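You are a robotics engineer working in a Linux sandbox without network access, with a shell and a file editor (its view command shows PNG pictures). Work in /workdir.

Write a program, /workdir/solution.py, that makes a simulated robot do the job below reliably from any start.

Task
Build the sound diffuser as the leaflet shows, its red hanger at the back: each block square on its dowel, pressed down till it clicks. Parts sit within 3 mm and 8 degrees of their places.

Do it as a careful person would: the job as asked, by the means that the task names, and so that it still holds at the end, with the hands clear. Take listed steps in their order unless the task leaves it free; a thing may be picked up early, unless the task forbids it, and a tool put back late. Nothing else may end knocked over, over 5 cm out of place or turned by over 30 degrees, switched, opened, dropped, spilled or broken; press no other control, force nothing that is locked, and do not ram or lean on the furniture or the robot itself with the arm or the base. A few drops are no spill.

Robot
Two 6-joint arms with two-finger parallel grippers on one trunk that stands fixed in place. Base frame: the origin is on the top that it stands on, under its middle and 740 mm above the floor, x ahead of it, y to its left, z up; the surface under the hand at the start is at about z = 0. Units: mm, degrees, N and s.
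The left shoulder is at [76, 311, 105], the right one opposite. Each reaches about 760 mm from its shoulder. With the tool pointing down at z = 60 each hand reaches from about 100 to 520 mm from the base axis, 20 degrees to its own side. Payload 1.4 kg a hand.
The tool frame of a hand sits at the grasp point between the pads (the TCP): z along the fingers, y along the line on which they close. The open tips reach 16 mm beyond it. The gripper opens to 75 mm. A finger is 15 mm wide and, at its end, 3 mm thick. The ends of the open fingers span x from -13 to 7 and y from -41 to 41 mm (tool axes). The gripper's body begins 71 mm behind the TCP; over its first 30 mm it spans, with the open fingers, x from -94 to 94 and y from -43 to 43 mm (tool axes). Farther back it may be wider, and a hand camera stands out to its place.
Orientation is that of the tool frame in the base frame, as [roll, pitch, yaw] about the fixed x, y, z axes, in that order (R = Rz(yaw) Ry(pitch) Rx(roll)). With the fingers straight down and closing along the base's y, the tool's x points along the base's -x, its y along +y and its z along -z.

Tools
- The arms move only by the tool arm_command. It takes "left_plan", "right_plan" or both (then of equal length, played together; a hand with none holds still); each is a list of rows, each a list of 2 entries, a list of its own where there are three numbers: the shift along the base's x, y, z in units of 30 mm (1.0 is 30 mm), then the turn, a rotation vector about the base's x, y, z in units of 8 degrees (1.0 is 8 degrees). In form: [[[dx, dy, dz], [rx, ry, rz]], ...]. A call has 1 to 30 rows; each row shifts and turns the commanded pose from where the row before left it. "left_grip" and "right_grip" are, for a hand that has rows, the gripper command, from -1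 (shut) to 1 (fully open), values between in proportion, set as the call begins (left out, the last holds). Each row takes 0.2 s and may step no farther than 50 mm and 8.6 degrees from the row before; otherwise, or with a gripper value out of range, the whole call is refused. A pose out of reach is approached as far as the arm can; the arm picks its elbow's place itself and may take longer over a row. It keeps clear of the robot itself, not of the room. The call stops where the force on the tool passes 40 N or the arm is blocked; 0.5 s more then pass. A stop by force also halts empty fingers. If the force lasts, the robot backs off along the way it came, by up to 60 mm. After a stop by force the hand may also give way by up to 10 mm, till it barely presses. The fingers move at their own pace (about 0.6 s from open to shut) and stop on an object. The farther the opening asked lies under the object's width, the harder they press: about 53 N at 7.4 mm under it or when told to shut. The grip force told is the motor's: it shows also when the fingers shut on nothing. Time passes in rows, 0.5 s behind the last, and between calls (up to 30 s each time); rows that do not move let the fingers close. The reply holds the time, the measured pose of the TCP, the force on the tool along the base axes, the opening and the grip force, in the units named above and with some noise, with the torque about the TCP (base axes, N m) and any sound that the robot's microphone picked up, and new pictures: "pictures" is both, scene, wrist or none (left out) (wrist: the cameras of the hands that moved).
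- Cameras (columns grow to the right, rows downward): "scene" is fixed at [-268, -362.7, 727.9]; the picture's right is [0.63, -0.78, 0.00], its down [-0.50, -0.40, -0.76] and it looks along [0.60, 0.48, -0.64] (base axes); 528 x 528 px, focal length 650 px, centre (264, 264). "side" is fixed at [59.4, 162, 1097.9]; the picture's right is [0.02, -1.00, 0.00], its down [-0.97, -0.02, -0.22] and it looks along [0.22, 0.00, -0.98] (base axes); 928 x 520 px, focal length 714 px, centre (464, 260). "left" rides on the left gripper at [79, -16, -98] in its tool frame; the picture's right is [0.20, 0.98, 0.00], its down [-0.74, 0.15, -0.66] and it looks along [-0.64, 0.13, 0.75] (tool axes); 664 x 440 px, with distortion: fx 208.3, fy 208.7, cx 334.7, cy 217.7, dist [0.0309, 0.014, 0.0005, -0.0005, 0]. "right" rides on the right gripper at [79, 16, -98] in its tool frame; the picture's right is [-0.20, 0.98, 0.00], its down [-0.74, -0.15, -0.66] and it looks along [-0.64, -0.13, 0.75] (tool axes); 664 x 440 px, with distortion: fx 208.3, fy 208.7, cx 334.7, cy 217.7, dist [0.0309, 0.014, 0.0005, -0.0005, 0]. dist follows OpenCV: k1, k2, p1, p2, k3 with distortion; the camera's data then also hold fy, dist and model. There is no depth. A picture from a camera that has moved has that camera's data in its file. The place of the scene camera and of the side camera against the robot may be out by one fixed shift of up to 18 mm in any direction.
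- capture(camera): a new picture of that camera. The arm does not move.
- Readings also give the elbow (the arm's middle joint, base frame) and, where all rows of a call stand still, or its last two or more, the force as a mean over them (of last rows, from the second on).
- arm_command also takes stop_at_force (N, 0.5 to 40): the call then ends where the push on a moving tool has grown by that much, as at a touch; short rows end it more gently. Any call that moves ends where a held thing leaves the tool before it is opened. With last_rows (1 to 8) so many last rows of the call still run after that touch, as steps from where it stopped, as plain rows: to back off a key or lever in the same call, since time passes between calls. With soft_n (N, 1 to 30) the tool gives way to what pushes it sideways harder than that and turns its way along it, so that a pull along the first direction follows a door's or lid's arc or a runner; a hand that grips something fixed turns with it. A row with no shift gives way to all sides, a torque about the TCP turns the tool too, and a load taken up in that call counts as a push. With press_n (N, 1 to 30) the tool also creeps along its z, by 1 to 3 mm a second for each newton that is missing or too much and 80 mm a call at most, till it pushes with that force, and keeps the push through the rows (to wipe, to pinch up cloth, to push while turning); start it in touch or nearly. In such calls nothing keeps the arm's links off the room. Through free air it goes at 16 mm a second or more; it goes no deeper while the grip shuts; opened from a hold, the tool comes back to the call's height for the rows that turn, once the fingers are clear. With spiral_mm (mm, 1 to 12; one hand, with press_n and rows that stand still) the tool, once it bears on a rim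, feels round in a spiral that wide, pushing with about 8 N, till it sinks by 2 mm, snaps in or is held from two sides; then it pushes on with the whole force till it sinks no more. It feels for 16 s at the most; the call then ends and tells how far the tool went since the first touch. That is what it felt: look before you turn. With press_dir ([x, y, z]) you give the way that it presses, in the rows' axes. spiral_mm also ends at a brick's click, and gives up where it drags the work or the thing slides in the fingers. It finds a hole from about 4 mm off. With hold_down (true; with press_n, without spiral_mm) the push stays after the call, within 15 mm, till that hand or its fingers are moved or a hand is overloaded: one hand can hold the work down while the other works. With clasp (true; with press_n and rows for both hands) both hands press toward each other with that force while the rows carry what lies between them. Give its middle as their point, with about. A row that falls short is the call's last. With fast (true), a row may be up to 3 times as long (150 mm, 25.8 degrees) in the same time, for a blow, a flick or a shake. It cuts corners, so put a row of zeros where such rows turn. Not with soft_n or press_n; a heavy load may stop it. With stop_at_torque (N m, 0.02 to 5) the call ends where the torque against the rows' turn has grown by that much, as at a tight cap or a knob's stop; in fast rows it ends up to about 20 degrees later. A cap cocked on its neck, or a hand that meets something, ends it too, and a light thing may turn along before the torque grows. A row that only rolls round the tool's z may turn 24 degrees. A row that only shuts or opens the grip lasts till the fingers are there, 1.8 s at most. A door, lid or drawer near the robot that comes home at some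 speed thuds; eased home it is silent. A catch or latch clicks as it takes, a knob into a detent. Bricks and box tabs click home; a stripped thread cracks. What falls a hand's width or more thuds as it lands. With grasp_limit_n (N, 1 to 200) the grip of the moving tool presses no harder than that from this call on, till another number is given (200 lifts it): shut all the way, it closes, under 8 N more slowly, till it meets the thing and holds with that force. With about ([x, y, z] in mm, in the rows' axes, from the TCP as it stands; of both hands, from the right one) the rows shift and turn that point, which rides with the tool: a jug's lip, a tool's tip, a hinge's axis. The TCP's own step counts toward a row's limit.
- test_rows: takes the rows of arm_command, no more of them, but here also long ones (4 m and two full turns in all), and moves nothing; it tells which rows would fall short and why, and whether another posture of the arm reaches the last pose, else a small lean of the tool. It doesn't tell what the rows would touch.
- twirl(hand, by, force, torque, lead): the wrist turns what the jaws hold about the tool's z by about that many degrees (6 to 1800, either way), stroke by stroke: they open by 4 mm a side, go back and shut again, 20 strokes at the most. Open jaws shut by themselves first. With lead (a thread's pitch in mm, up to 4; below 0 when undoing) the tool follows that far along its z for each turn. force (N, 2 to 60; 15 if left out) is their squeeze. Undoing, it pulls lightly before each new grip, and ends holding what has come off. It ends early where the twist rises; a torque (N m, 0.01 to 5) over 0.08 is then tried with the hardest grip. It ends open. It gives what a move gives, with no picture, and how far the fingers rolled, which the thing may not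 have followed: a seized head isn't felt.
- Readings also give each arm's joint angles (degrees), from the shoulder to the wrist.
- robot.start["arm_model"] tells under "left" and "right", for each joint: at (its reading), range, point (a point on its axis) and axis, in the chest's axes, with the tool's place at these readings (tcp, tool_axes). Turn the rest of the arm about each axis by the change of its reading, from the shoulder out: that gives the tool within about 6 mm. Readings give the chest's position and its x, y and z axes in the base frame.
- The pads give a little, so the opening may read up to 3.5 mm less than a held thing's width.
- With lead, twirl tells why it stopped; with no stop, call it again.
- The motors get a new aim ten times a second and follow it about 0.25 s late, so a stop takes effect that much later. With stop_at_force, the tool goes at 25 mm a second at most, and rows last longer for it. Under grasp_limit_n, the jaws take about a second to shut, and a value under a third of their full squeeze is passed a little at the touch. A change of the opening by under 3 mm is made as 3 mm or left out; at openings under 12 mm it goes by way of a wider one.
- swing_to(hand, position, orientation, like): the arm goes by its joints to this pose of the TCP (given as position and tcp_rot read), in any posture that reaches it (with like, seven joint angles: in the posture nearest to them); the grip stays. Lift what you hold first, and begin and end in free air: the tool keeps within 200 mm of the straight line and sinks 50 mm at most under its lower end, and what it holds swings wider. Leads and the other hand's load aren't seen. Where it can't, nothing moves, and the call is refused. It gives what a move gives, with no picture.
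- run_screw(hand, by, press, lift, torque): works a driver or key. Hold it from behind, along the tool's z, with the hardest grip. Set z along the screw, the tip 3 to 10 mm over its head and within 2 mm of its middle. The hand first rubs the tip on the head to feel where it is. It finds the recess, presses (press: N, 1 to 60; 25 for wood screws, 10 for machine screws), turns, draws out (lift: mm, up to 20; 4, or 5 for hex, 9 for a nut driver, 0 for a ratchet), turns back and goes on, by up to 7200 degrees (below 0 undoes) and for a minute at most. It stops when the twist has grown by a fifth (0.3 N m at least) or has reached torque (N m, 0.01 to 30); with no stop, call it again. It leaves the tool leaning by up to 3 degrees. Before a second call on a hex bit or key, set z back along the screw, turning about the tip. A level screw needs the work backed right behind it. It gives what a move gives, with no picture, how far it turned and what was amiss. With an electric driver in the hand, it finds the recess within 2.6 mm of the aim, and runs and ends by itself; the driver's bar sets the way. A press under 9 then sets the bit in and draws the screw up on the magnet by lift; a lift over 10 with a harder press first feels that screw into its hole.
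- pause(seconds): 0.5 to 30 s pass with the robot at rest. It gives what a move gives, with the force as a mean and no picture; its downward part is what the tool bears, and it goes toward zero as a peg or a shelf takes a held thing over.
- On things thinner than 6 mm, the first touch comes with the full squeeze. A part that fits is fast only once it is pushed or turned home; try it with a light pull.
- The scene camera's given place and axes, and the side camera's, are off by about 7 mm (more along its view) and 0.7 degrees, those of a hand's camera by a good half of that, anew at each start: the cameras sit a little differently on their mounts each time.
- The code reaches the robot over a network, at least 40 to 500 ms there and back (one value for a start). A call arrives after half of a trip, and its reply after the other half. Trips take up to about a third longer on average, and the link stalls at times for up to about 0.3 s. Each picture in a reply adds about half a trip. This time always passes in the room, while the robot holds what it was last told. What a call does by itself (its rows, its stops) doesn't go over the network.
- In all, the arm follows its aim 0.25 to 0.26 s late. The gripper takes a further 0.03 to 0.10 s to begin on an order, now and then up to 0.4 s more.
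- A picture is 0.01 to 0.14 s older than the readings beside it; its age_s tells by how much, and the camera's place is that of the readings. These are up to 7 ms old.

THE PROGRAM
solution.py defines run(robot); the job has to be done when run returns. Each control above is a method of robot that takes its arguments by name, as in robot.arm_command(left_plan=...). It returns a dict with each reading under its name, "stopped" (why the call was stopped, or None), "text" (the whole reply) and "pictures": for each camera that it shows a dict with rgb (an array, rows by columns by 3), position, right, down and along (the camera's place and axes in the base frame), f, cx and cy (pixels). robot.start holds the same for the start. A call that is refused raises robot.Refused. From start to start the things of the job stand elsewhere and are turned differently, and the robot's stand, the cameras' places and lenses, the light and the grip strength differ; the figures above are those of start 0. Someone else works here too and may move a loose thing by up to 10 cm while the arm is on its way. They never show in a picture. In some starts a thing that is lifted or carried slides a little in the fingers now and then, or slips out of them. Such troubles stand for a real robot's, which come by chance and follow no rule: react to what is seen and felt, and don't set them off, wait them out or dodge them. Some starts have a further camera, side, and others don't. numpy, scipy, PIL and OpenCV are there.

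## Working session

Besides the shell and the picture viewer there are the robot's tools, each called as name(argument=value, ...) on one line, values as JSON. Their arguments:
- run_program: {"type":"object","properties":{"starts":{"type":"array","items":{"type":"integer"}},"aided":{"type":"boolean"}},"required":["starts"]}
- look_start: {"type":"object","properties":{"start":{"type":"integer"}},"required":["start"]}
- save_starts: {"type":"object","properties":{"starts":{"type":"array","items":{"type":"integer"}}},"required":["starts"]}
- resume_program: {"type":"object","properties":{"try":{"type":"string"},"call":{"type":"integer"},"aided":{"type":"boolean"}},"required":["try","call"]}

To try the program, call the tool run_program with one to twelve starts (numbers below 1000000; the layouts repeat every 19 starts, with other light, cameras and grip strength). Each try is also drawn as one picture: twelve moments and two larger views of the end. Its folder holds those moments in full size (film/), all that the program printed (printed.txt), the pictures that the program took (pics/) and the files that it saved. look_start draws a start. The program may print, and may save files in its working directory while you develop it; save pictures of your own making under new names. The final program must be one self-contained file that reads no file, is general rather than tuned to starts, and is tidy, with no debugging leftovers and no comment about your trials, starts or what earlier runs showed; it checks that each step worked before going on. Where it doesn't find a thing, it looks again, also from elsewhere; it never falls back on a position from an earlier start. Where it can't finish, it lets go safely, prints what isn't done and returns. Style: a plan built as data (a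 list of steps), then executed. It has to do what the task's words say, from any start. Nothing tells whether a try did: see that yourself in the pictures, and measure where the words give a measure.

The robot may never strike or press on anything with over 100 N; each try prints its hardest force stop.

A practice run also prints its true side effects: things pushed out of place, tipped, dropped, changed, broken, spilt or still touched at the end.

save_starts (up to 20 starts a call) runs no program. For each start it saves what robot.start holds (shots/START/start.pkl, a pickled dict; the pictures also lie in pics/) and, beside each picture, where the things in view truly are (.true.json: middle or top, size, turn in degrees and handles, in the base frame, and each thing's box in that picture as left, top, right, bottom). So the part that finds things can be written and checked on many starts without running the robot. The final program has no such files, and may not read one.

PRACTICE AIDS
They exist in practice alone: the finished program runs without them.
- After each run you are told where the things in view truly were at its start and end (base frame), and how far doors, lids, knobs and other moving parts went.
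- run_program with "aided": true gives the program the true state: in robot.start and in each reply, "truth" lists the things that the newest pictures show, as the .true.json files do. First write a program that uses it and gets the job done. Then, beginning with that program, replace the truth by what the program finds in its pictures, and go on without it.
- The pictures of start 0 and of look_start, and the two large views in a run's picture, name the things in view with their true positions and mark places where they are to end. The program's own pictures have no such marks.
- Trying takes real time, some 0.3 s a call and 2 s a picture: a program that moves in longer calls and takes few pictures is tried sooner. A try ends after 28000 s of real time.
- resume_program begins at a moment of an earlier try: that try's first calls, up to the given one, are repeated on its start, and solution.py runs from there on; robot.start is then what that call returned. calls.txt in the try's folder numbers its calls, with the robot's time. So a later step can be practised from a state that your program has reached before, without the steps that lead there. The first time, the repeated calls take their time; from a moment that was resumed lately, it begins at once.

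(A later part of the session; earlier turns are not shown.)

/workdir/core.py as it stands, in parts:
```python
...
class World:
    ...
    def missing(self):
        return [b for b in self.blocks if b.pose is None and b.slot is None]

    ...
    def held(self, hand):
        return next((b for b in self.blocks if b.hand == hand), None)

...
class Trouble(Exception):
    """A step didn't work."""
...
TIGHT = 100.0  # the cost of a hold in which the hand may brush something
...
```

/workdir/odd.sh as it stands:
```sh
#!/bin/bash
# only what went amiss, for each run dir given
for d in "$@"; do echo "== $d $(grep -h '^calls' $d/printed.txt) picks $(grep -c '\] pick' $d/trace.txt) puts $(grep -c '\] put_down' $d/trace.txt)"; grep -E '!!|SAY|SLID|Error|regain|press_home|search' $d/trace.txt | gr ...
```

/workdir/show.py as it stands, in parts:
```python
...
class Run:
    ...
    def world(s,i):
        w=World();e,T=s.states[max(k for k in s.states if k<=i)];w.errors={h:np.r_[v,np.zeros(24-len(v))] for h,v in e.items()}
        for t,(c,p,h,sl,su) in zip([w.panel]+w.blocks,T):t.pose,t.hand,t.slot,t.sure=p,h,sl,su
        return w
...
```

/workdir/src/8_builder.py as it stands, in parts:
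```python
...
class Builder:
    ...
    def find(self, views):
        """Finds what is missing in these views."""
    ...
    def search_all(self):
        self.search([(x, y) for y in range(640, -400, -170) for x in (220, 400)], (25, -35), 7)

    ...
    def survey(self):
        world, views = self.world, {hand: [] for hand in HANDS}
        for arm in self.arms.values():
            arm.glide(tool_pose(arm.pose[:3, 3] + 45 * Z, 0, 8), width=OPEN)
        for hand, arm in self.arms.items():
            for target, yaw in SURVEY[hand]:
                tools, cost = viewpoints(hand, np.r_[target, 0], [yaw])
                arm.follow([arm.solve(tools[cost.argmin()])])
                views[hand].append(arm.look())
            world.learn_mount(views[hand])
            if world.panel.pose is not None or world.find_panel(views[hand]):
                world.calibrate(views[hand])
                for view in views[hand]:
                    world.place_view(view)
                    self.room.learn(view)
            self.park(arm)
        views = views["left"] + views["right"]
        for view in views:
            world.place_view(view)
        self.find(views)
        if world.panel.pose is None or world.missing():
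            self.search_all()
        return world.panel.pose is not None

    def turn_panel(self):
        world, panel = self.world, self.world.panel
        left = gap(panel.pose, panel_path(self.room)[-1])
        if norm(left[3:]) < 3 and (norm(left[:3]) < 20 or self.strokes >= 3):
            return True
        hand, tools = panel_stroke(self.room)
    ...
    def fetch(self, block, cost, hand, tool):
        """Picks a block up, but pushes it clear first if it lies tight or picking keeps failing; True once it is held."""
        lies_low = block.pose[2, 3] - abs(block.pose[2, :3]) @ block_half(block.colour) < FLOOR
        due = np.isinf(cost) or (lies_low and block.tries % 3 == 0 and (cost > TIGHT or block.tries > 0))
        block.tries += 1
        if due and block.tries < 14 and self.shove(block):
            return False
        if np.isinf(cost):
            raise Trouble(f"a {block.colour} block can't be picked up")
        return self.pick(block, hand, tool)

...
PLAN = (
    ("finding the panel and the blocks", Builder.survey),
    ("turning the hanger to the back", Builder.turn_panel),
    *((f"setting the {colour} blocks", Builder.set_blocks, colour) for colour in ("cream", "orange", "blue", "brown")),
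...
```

resume_program(try="025_start121", call=471, aided=true)

```text
start 121: the program ran to its end; ended at 2535 s after 691 calls; force stops 0; side effects: none; picture: runs/027_start121/film.png
truly, at the start (base frame, mm): diffuser panel middle [288.0, 189.0, 14.0], turned 30.0 degrees; brown diffuser block middle [439.0, 539.0, 51.0], turned -88.0 degrees; brown diffuser block middle [439.0, -31.0, 51.0], turned -84.0 degrees; brown diffuser block middle [437.0, 462.0, 26.0], turned -89.0 degrees; brown diffuser block middle [439.0, -105.0, 51.0], turned -94.0 degrees; brown diffuser block middle [439.0, 391.0, 51.0], turned -93.0 degrees; blue diffuser block middle [410.0, -174.0, 26.0], turned 13.0 degrees; blue diffuser block middle [390.0, 628.0, 20.0], turned -174.0 degrees; blue diffuser block middle [348.0, -27.0, 26.0], turned 163.0 degrees; blue diffuser block middle [369.0, 483.0, 26.0], turned -5.0 degrees; orange diffuser block middle [365.0, -105.0, 31.0], turned -90.0 degrees; orange diffuser block middle [365.0, 391.0, 31.0], turned -93.0 degrees; orange diffuser block middle [284.0, -251.0, 20.0], turned -169.0 degrees; orange diffuser block middle [304.0, 624.0, 20.0], turned 15.0 degrees; cream diffuser block middle [291.0, -31.0, 21.0], turned -91.0 degrees; cream diffuser block middle [291.0, 465.0, 21.0], turned -90.0 degrees
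truly, at the end (base frame, mm): diffuser panel middle [349.0, 162.0, 14.0], turned -90.0 degrees; brown diffuser block middle [377.0, 183.0, 59.0], turned -90.0 degrees; brown diffuser block middle [335.0, 57.0, 59.0], turned 0.0 degrees; brown diffuser block middle [335.0, 225.0, 59.0], turned 90.0 degrees; brown diffuser block middle [293.0, 99.0, 59.0], turned -90.0 degrees; brown diffuser block middle [293.0, 267.0, 59.0], turned -90.0 degrees; blue diffuser block middle [335.0, 141.0, 49.0], turned 91.0 degrees; blue diffuser block middle [377.0, 267.0, 49.0], turned 90.0 degrees; blue diffuser block middle [377.0, 99.0, 49.0], turned -90.0 degrees; blue diffuser block middle [293.0, 183.0, 49.0], turned 0.0 degrees; orange diffuser block middle [293.0, 141.0, 39.0], turned 0.0 degrees; orange diffuser block middle [377.0, 141.0, 39.0], turned -90.0 degrees; orange diffuser block middle [293.0, 57.0, 39.0], turned 0.0 degrees; orange diffuser block middle [335.0, 267.0, 39.0], turned -180.0 degrees; cream diffuser block middle [377.0, 225.0, 29.0], turned -91.0 degrees; cream diffuser block middle [293.0, 225.0, 29.0], turned -90.0 degrees
Trying again: the left arm was stopped: out of reach.
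Trying again: a block has slipped out of the right hand.
Trying again: a block has slipped out of the left hand.
The diffuser is built.
calls 691 cpu 81 seated 18 home 18 heading -89.7
```

```bash
cd /workdir; ./odd.sh runs/027_start121 | cut -c1-200 | head -50; grep -n "shove" runs/027_start121/trace.txt | head
```

```text
== runs/027_start121 calls 691 cpu 81 seated 18 home 18 heading -89.7 picks 24 puts 9
[46] !! TROUBLE the left arm was stopped: out of reach
[58] !! TROUBLE the left arm was stopped: out of reach
[61] !! TROUBLE the left arm was stopped: out of reach
[80] regain
[80] search ([127.8 210.8 0. ]) <9> 3
[145] !! TROUBLE a block has slipped out of the right hand
[147] regain
[147] search ([412.8 -170.1 0. ]) <9> 3
[204] SLID [1.2 0. 4.1 0. -1.3 0. ]
[205] !! insert -> False
[235] !! SPIRAL dz -1.1 [1.0, 2.1, 10.3] None ['the left tool went since the first touch: [-0.3, -0.1, -0.2]']
[236] !! RESYNC dz 0.9 [-2.0, 1.2, -1.0] stopped in row 1 (left hand): the force on the tool changed by as much as was asked; the 
[236] !! lower -> False
[337] SLID [1.1 0. 4.8 -0. 9.3 0. ]
[350] !! TROUBLE a block has slipped out of the left hand
[352] regain
[352] search ([315.3 410.1 0. ]) <9> 3
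[690] SAY The diffuser is built.
19:[62] shove orange#6_[127.6 306.5  20.8]s2.6
```

View /workdir/runs/027_start121/film.png

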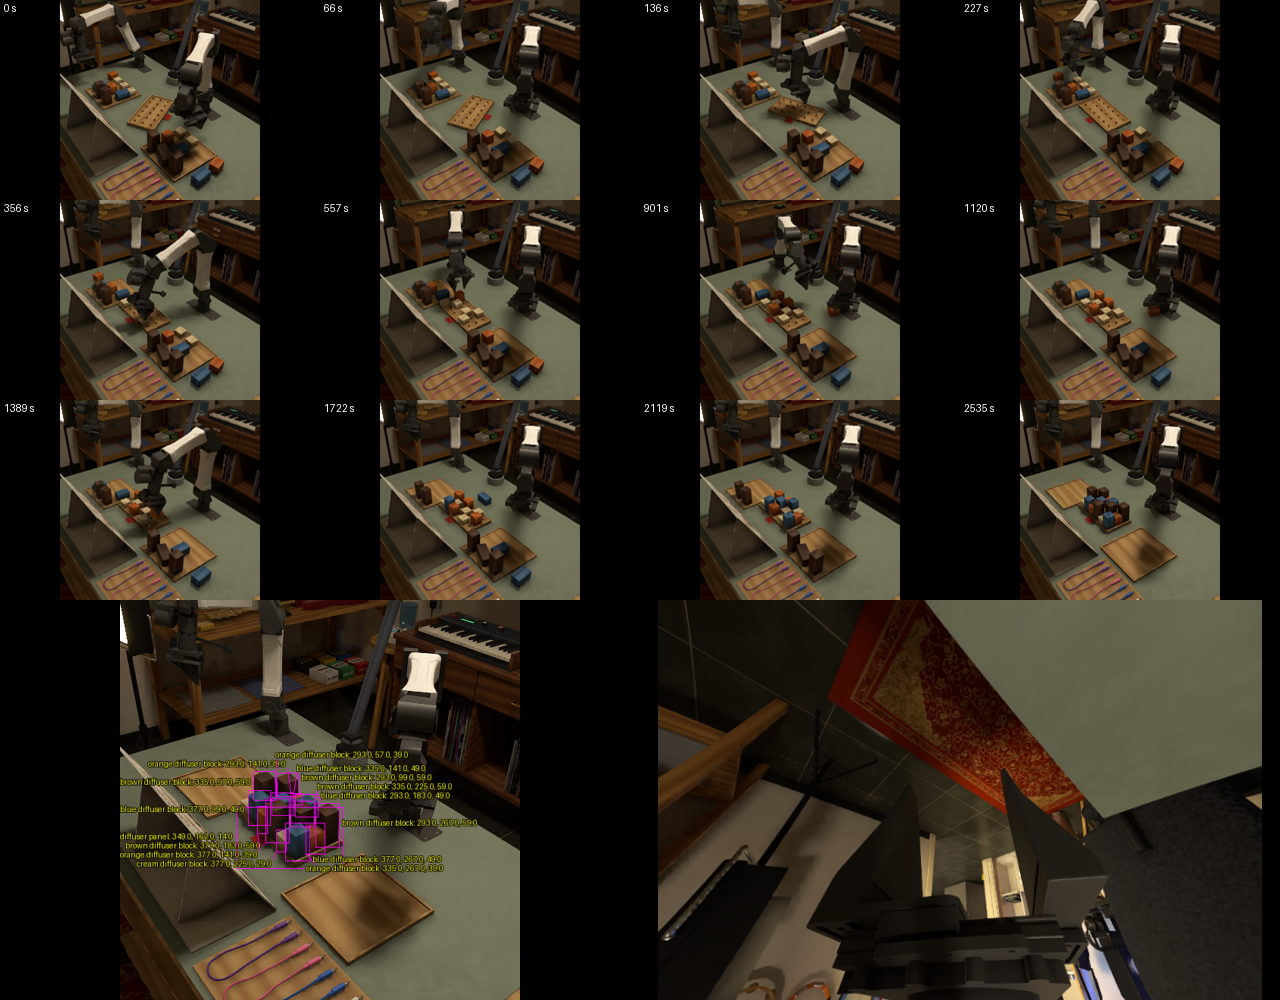

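resume_program(try="024_start4", call=992, aided=true)

```text
start 4: the program ran to its end; ended at 2275 s after 112 calls; force stops 0; side effects: df block4 was dropped, not set down; df block7 was dropped, not set down; df block2 was dropped, not set down; picture: runs/028_start4/film.png
truly, at the start (base frame, mm): diffuser panel middle [270.0, 113.0, 14.0], turned -172.0 degrees; brown diffuser block middle [464.0, 523.0, 22.0], turned -180.0 degrees; brown diffuser block middle [454.0, -124.0, 51.0], turned -87.0 degrees; brown diffuser block middle [439.0, 365.0, 51.0], turned -86.0 degrees; brown diffuser block middle [451.0, -198.0, 51.0], turned -96.0 degrees; brown diffuser block middle [439.0, 291.0, 51.0], turned -93.0 degrees; blue diffuser block middle [444.0, -259.0, 26.0], turned -105.0 degrees; blue diffuser block middle [320.0, 529.0, 20.0], turned -175.0 degrees; blue diffuser block middle [380.0, -122.0, 41.0], turned -88.0 degrees; blue diffuser block middle [365.0, 365.0, 41.0], turned -86.0 degrees; orange diffuser block middle [377.0, -195.0, 31.0], turned -93.0 degrees; orange diffuser block middle [365.0, 291.0, 31.0], turned -93.0 degrees; orange diffuser block middle [354.0, -356.0, 20.0], turned -130.0 degrees; orange diffuser block middle [291.0, 439.0, 31.0], turned -93.0 degrees; cream diffuser block middle [306.0, -119.0, 21.0], turned -93.0 degrees; cream diffuser block middle [291.0, 365.0, 21.0], turned -90.0 degrees
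truly, at the end (base frame, mm): diffuser panel middle [314.0, 78.0, 14.0], turned -89.0 degrees; brown diffuser block middle [257.0, 182.0, 59.0], turned 91.0 degrees; brown diffuser block middle [342.0, 99.0, 59.0], turned 1.0 degrees; brown diffuser block middle [274.0, 233.0, 26.0], turned -88.0 degrees; brown diffuser block middle [302.0, -28.0, 59.0], turned -179.0 degrees; brown diffuser block middle [299.0, 140.0, 59.0], turned -90.0 degrees; blue diffuser block middle [343.0, 15.0, 49.0], turned 1.0 degrees; blue diffuser block middle [341.0, 183.0, 49.0], turned 91.0 degrees; blue diffuser block middle [300.0, 56.0, 49.0], turned -89.0 degrees; blue diffuser block middle [258.0, 98.0, 49.0], turned -179.0 degrees; orange diffuser block middle [342.0, 57.0, 39.0], turned 2.0 degrees; orange diffuser block middle [258.0, 56.0, 39.0], turned -90.0 degrees; orange diffuser block middle [260.0, -28.0, 39.0], turned 1.0 degrees; orange diffuser block middle [299.0, 182.0, 39.0], turned -89.0 degrees; cream diffuser block middle [300.0, 98.0, 29.0], turned 1.0 degrees; cream diffuser block middle [341.0, 141.0, 29.0], turned -89.0 degrees
Trying again: a pose is out of reach.
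Not done: finding the panel and the blocks; setting the cream blocks; setting the orange blocks; setting the blue blocks; setting the brown blocks; looking the work over
calls 112 cpu 14 seated 17 home 17 heading None
```

```bash
cd /workdir; ls runs | tail -3; ./odd.sh runs/028_start* | cut -c1-200 | head -40; grep -n "shove" runs/028_start*/trace.txt | head
```

```text
026_start7
027_start121
028_start4
== runs/028_start4 calls 112 cpu 14 seated 17 home 17 heading None picks 0 puts 0
[36] search <14> (25 -35) 7
[94] !! TROUBLE a pose is out of reach
[95] !! TROUBLE a pose is out of reach
[96] !! TROUBLE a pose is out of reach
[97] !! TROUBLE a pose is out of reach
[98] !! TROUBLE a pose is out of reach
[99] !! TROUBLE a pose is out of reach
[100] !! TROUBLE a pose is out of reach
[101] !! TROUBLE a pose is out of reach
[102] !! TROUBLE a pose is out of reach
[103] !! TROUBLE a pose is out of reach
[104] !! TROUBLE a pose is out of reach
[105] !! TROUBLE a pose is out of reach
[106] !! TROUBLE a pose is out of reach
[107] !! TROUBLE a pose is out of reach
[108] !! TROUBLE a pose is out of reach
[109] !! TROUBLE a pose is out of reach
[110] !! TROUBLE a pose is out of reach
[111] !! TROUBLE a pose is out of reach
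[111] SAY Not done: finding the panel and the blocks; setting the cream blocks; setting the orange blocks; setting the blue blocks
```

```bash
cd /workdir; cp tmp/core_v25.py solution.py; sed -n 1,206p src/5_arm.py
```

```text
# ---------------------------------------------------------------------------------- moving an arm

BAND = np.array([0.3, 0.9, 0.75, 0.55, 0.72, 0.55])  # how far friction lets each joint trail its aim
STIFFNESS = np.radians([80e3, 80e3, 80e3, 10e3, 10e3, 10e3])  # of the joints, N mm a degree
STILL = [[0, 0, 0], [0, 0, 0]]


class Trouble(Exception):
    """A step didn't work."""


def straight(A, B, count=12):
    """Poses on the straight way from A to B."""
    return about(np.linspace(0, 1, count + 1)[:, None] * gap(A, B), A[:3, 3]) @ A


def raised(T, height):
    return rigid(Z * height) @ T


def within(q, margin):
    return np.clip(q, LIMITS[:, 0] + margin, LIMITS[:, 1] - margin)


def densify(stops, step=1.5):
    """Joint angles at small steps through the given ones."""
    return np.vstack([stops[:1]] + [np.linspace(a, b, 2 + int(abs(b - a).max() / step))[1:]
                                    for a, b in zip(stops, stops[1:])])


def lifted(base, q, level, back=0.0):
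    """Joint angles with the tool raised to a level and drawn toward the arm's foot; the tool may lean more."""
    T = fk(base, q)
    out = (T - base)[:3, 3] * (1, 1, 0)
    back = min(back, max(norm(out) - 230, 0))
    for more in (0, 20, 50, 100):
        angles = ik(base, rigid(Z * max(level - T[2, 3], 0) - out / norm(out) * (back + more)) @ T)
        if np.isfinite(angles).all():
            return np.clip(angles, np.minimum(q, LIMITS[:, 0] + 4), np.maximum(q, LIMITS[:, 1] - 4))
    return q


def leaning(base, q, point, force):
    """The aims that make an arm at q push straight down at a point with about that force."""
    torques = -force * np.degrees(joint_twists(base, q, point)[..., 2, :])
    return q + torques / STIFFNESS + BAND * np.clip(torques / 1500, -1, 1)


class Arm:
    """One arm. It takes and tells true poses, and keeps count of the aim that its rows have set."""

    def __init__(self, robot, world, hand):
        self.robot, self.world, self.hand = robot, world, hand
        self.note(robot.start)
        self.aim, self.doubt, self.band = self.q.copy(), np.full(6, 0.2), BAND.copy()
        self.white = self.stop = None
        self.parked = self.clicked = False

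    def note(self, reply):
        angles = Rotation.from_euler("xyz", reply[self.hand + "_tcp_rot"], degrees=True)
        self.q = ik(BASE[self.hand], rigid(reply[self.hand + "_position"], angles.as_matrix()))
        self.width = reply[self.hand + "_gripper_width"]
        self.reply = reply

    @property
    def joints(self):
        return self.q + self.world.offset(self.hand)

    @property
    def pose(self):
        return self.world.tool(self.hand, self.q)

    def solve(self, tools):
        """True joint angles for true poses."""
        return ik(self.world.base(self.hand), tools)

    def rows(self, aims, long=False):
        poses, rows = fk(BASE[self.hand], np.vstack([self.aim, aims])), []
        for step in map(gap, poses, poses[1:]):
            parts = 1 if long else 1 + int(max(norm(step[:3]) / 48, norm(step[3:]) / 8.3))
            rows += [[(step[:3] / 30 / parts).tolist(), (step[3:] / 8 / parts).tolist()]] * parts
        return rows

    def send(self, rows, **options):
        """Sends one call; False if it was stopped, which leaves the aim where the arm is."""
        self.note(self.robot.arm_command(**{self.hand + "_plan": rows}, **options))
        self.clicked |= "snap" in str(self.reply.get("heard"))
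        self.stop = self.reply["stopped"] or ("out of reach" if "out of reach" in self.reply["text"] else None)
        if self.stop:
            self.aim, self.doubt = self.q.copy(), np.ones(6)
        return not self.stop

    def command(self, aims=(), rest=2, width=None):
        """Sends rows through these aims; False if they were stopped."""
        aims = within(np.reshape(aims, (-1, 6)), 0.4)
        rows = self.rows(aims) + [STILL] * rest
        grip = {} if width is None else {self.hand + "_grip": float(np.clip(2 * width / OPEN - 1, -1, 1))}
        done = all(self.send(rows[start:start + 30], **grip) for start in range(0, len(rows), 30))
        if done and len(aims):
            self.aim = aims[-1]
        return done

    def learn(self, way):
        """After a free move that each joint ended this way (-1, 0, 1): learns its sag and its friction."""
        miss = (self.aim - self.q - way * self.band) * abs(way)
        self.doubt += 0.002 + (miss / 5) ** 2
        gain = abs(way) * self.doubt / (self.doubt + 0.04)
        self.aim, self.doubt = self.aim - gain * miss, (1 - gain) * self.doubt
        self.band = np.clip(self.band + 0.06 * way * np.clip(miss, -0.5, 0.5), 0.5 * BAND, 1.8 * BAND)

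    def follow(self, stops, speed=36.0, rest=3, width=None, free=True):
        """Goes through true joint angles, at speed mm a row, each aim leading by its joint's friction."""
        stops = np.array(stops) - self.world.offset(self.hand)
        if slack(stops).min() < -9:
            raise Trouble("a pose is out of reach")
        path = densify(np.vstack([self.q, within(stops, 1.0)]))
        poses = fk(BASE[self.hand], path)
        steps = gap(poses[:-1], poses[1:])
        length = np.r_[0, np.cumsum(np.maximum(norm(steps[:, :3]) / speed, norm(steps[:, 3:]) / 6.0))]
        t = np.linspace(0, 1, int(1.2 * length[-1]) + 2)[1:]
        marks = (t - 0.2 * np.sin(2 * np.pi * t) / (2 * np.pi)) * length[-1]
        at, lead, run, aims = self.q, self.aim - self.q, np.zeros(6), []
        for q in np.transpose([np.interp(marks, length, joint) for joint in path.T]):
            step = np.where(abs(q - at) > 0.12, q - at, 0)
            run = np.where(run * step < 0, step, run + step)
            at, lead = at + step, np.where(step, np.sign(step) * self.band, lead)
            aims.append(at + lead)
        done = self.command(aims, rest, width)
        if done and free:
            self.learn(np.sign(run) * (abs(run) > 0.3))
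        return done

    def nudge(self, steps, free=True):
        """Turns some joints a little and leaves the others' aims as they are."""
        way = np.sign(steps)
        done = self.command([np.where(way, self.q + steps + way * self.band, self.aim)], rest=3)
        if done and free:
            self.learn(way)
        return done

    def thread(self, point, target):
        """Lowers a point of the tool through a target just below it. Joints start with a jerk, so swing
        and wrist line it up first and the shoulder alone takes it through."""
        for remaining in range(7, -1, -1):
            here = apply(self.pose, point)
            moves = joint_twists(self.world.base(self.hand), self.joints, here)[:3, [0, 1, 3]]
            swing, drop, wrist = np.linalg.solve(moves / norm(moves.T), target - here)
            steps = np.array([swing, min(drop - 4.5, 0), wrist])
            if abs(steps).max() > 9:
                return True
            steps *= (abs(steps) > (0.65, 2.2, 0.8)) * (remaining > 0)
            through = not steps[[0, 2]].any()
            if through:
                steps[1] = drop + 5
            done = self.nudge(np.eye(6)[:, [0, 1, 3]] @ (steps / norm(moves.T)), free=not through)
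            if through or not done:
                break
        return done

    def glide(self, goal, speed=20.0, **options):
        """Goes straight to a true pose."""
        return self.follow(self.solve(straight(self.pose, goal))[1:], speed, **options)

    def lift(self, height):
        levels = self.pose[2, 3] + np.linspace(0, height, 5)[1:]
        return self.follow([lifted(self.world.base(self.hand), self.joints, z) for z in levels], 16, 1, free=False)

    def settle(self, goal, point=0 * Z, tries=2):
        """Goes to a true pose and makes up for what friction leaves over, as judged at a point of the tool."""
        done = self.glide(goal)
        for _ in range(tries):
            error = gap(self.pose @ rigid(point), goal @ rigid(point))
            if not done or (norm(error[:2]) < 1.5 and abs(error[2]) < 2 and norm(error[3:]) < 1):
                break
            done = self.follow([self.solve(goal)])
        return done

    def feel_round(self):
        """Presses down lightly and feels round for a way in; a last touch ends a push that found none."""
        if self.send([STILL] * 2, press_n=9, press_dir=[0, 0, -1], spiral_mm=3):
            self.send([[[0, 0, -1], [0, 0, 0]]], stop_at_force=1)

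    def pressing(self, force, point):
        """The aims for leaning straight down with about that force at a point of the tool."""
        aims = leaning(self.world.base(self.hand), self.joints, apply(self.pose, point), force)
        return within(aims - self.world.offset(self.hand), 0.4)

    def reaches(self, aims, long=False):
        reply = self.robot.test_rows(**{self.hand + "_plan": self.rows(aims, long)})
        return "hand would fall short" not in reply["text"]

    def relax(self):
        self.command([self.q])

    def grip(self, width):
        self.command(width=width, rest=4)
        self.doubt += 0.02

    def look(self):
        picture = self.robot.capture(camera=self.hand)["pictures"][self.hand]
        view = View(picture, self.hand, self.q, self.width, self.white)
        self.white = view.white
        self.world.place_view(view)
        return view
```

```bash
cd /workdir; export OMP_NUM_THREADS=1; cat > tmp/e70.py <<'EOF'
f='/workdir/src/8_builder.py'
s=open(f).read()
def sub(a,b):
    global s
    assert s.count(a)==1,(s.count(a),a)
    s=s.replace(a,b)
sub('''        self.find(views)
        if world.panel.pose is None or world.missing():
            self.search_all()
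        return world.panel.pose is not None
''','''        self.find(views)
        return True

    def find_rest(self):
        if self.world.panel.pose is None or self.world.missing():
            self.search_all()
        if self.world.panel.pose is None:
            raise Trouble("the panel is nowhere to be seen")
        return True
''')
sub('''    ("finding the panel and the blocks", Builder.survey),
''','''    ("looking over the table", Builder.survey),
    ("finding the panel and the blocks", Builder.find_rest),
''')
sub('''but pushes it clear first if it lies tight or picking keeps failing; True once it is held."""''',
    '''but pushes it clear first if no grasp fits or picking keeps failing; True once it is held."""''')
sub('''(lies_low and block.tries % 3 == 0 and (cost > TIGHT or block.tries > 0))''','''(lies_low and block.tries > 0 and block.tries % 3 == 0)''')
open(f,'w').write(s)
EOF
python3 tmp/e70.py && echo '{}' > tmp/dev.json && python3 build.py && python3 -m py_compile core.py && cp core.py tmp/core_v26.py && cp -r src tmp/src_v26 && cp core.py solution.py
awk '{ if (length($0)>m) m=length($0) } END {print "longest line", m}' solution.py
grep -nE "open\(|pickle|truth|import |TODO|debug|dlog|start [0-9]" solution.py; python3 -m pyflakes solution.py 2>&1 | head; grep -n -A4 "def lost\|def missing" solution.py; sed -n 1,22p solution.py
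```

```text
longest line 133
8:import itertools
9:from functools import lru_cache
11:import cv2
12:import numpy as np
13:from scipy.ndimage import gaussian_filter1d, maximum_filter1d
14:from scipy.spatial.transform import Rotation
python3.13: No module named pyflakes
600:    def missing(self):
601-        return [b for b in self.blocks if b.pose is None and b.slot is None]
602-
603:    def lost(self):
604-        return [t for t in [self.panel] + self.blocks if t.pose is None and t.slot is None and t.last is not None]
605-
606-    def held(self, hand):
607-        return next((b for b in self.blocks if b.hand == hand), None)
"""Builds the sound diffuser: turns the panel's hanger to the back, then sets the blocks on their
dowels in the leaflet's order.

The hands' cameras do all the seeing. One filter fits the outlines of the panel and the blocks to
each picture and so learns both where the things are and how far each arm is from its readings.
Lengths are in mm, angles in degrees, poses are 4 x 4 matrices in the base frame.
"""
import itertools
from functools import lru_cache

import cv2
import numpy as np
from scipy.ndimage import gaussian_filter1d, maximum_filter1d
from scipy.spatial.transform import Rotation

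# ---------------------------------------------------------------------------------- the product

HEIGHT = {"cream": 30.0, "orange": 50.0, "blue": 70.0, "brown": 90.0}
WIDTH = 40.0
LEAFLET = (  # seen from above, the hanger beyond the first row
    ("blue", "cream", "brown", "orange", "blue", "cream"),
    ("orange", "brown", "cream", "blue", "cream", "brown"),
```

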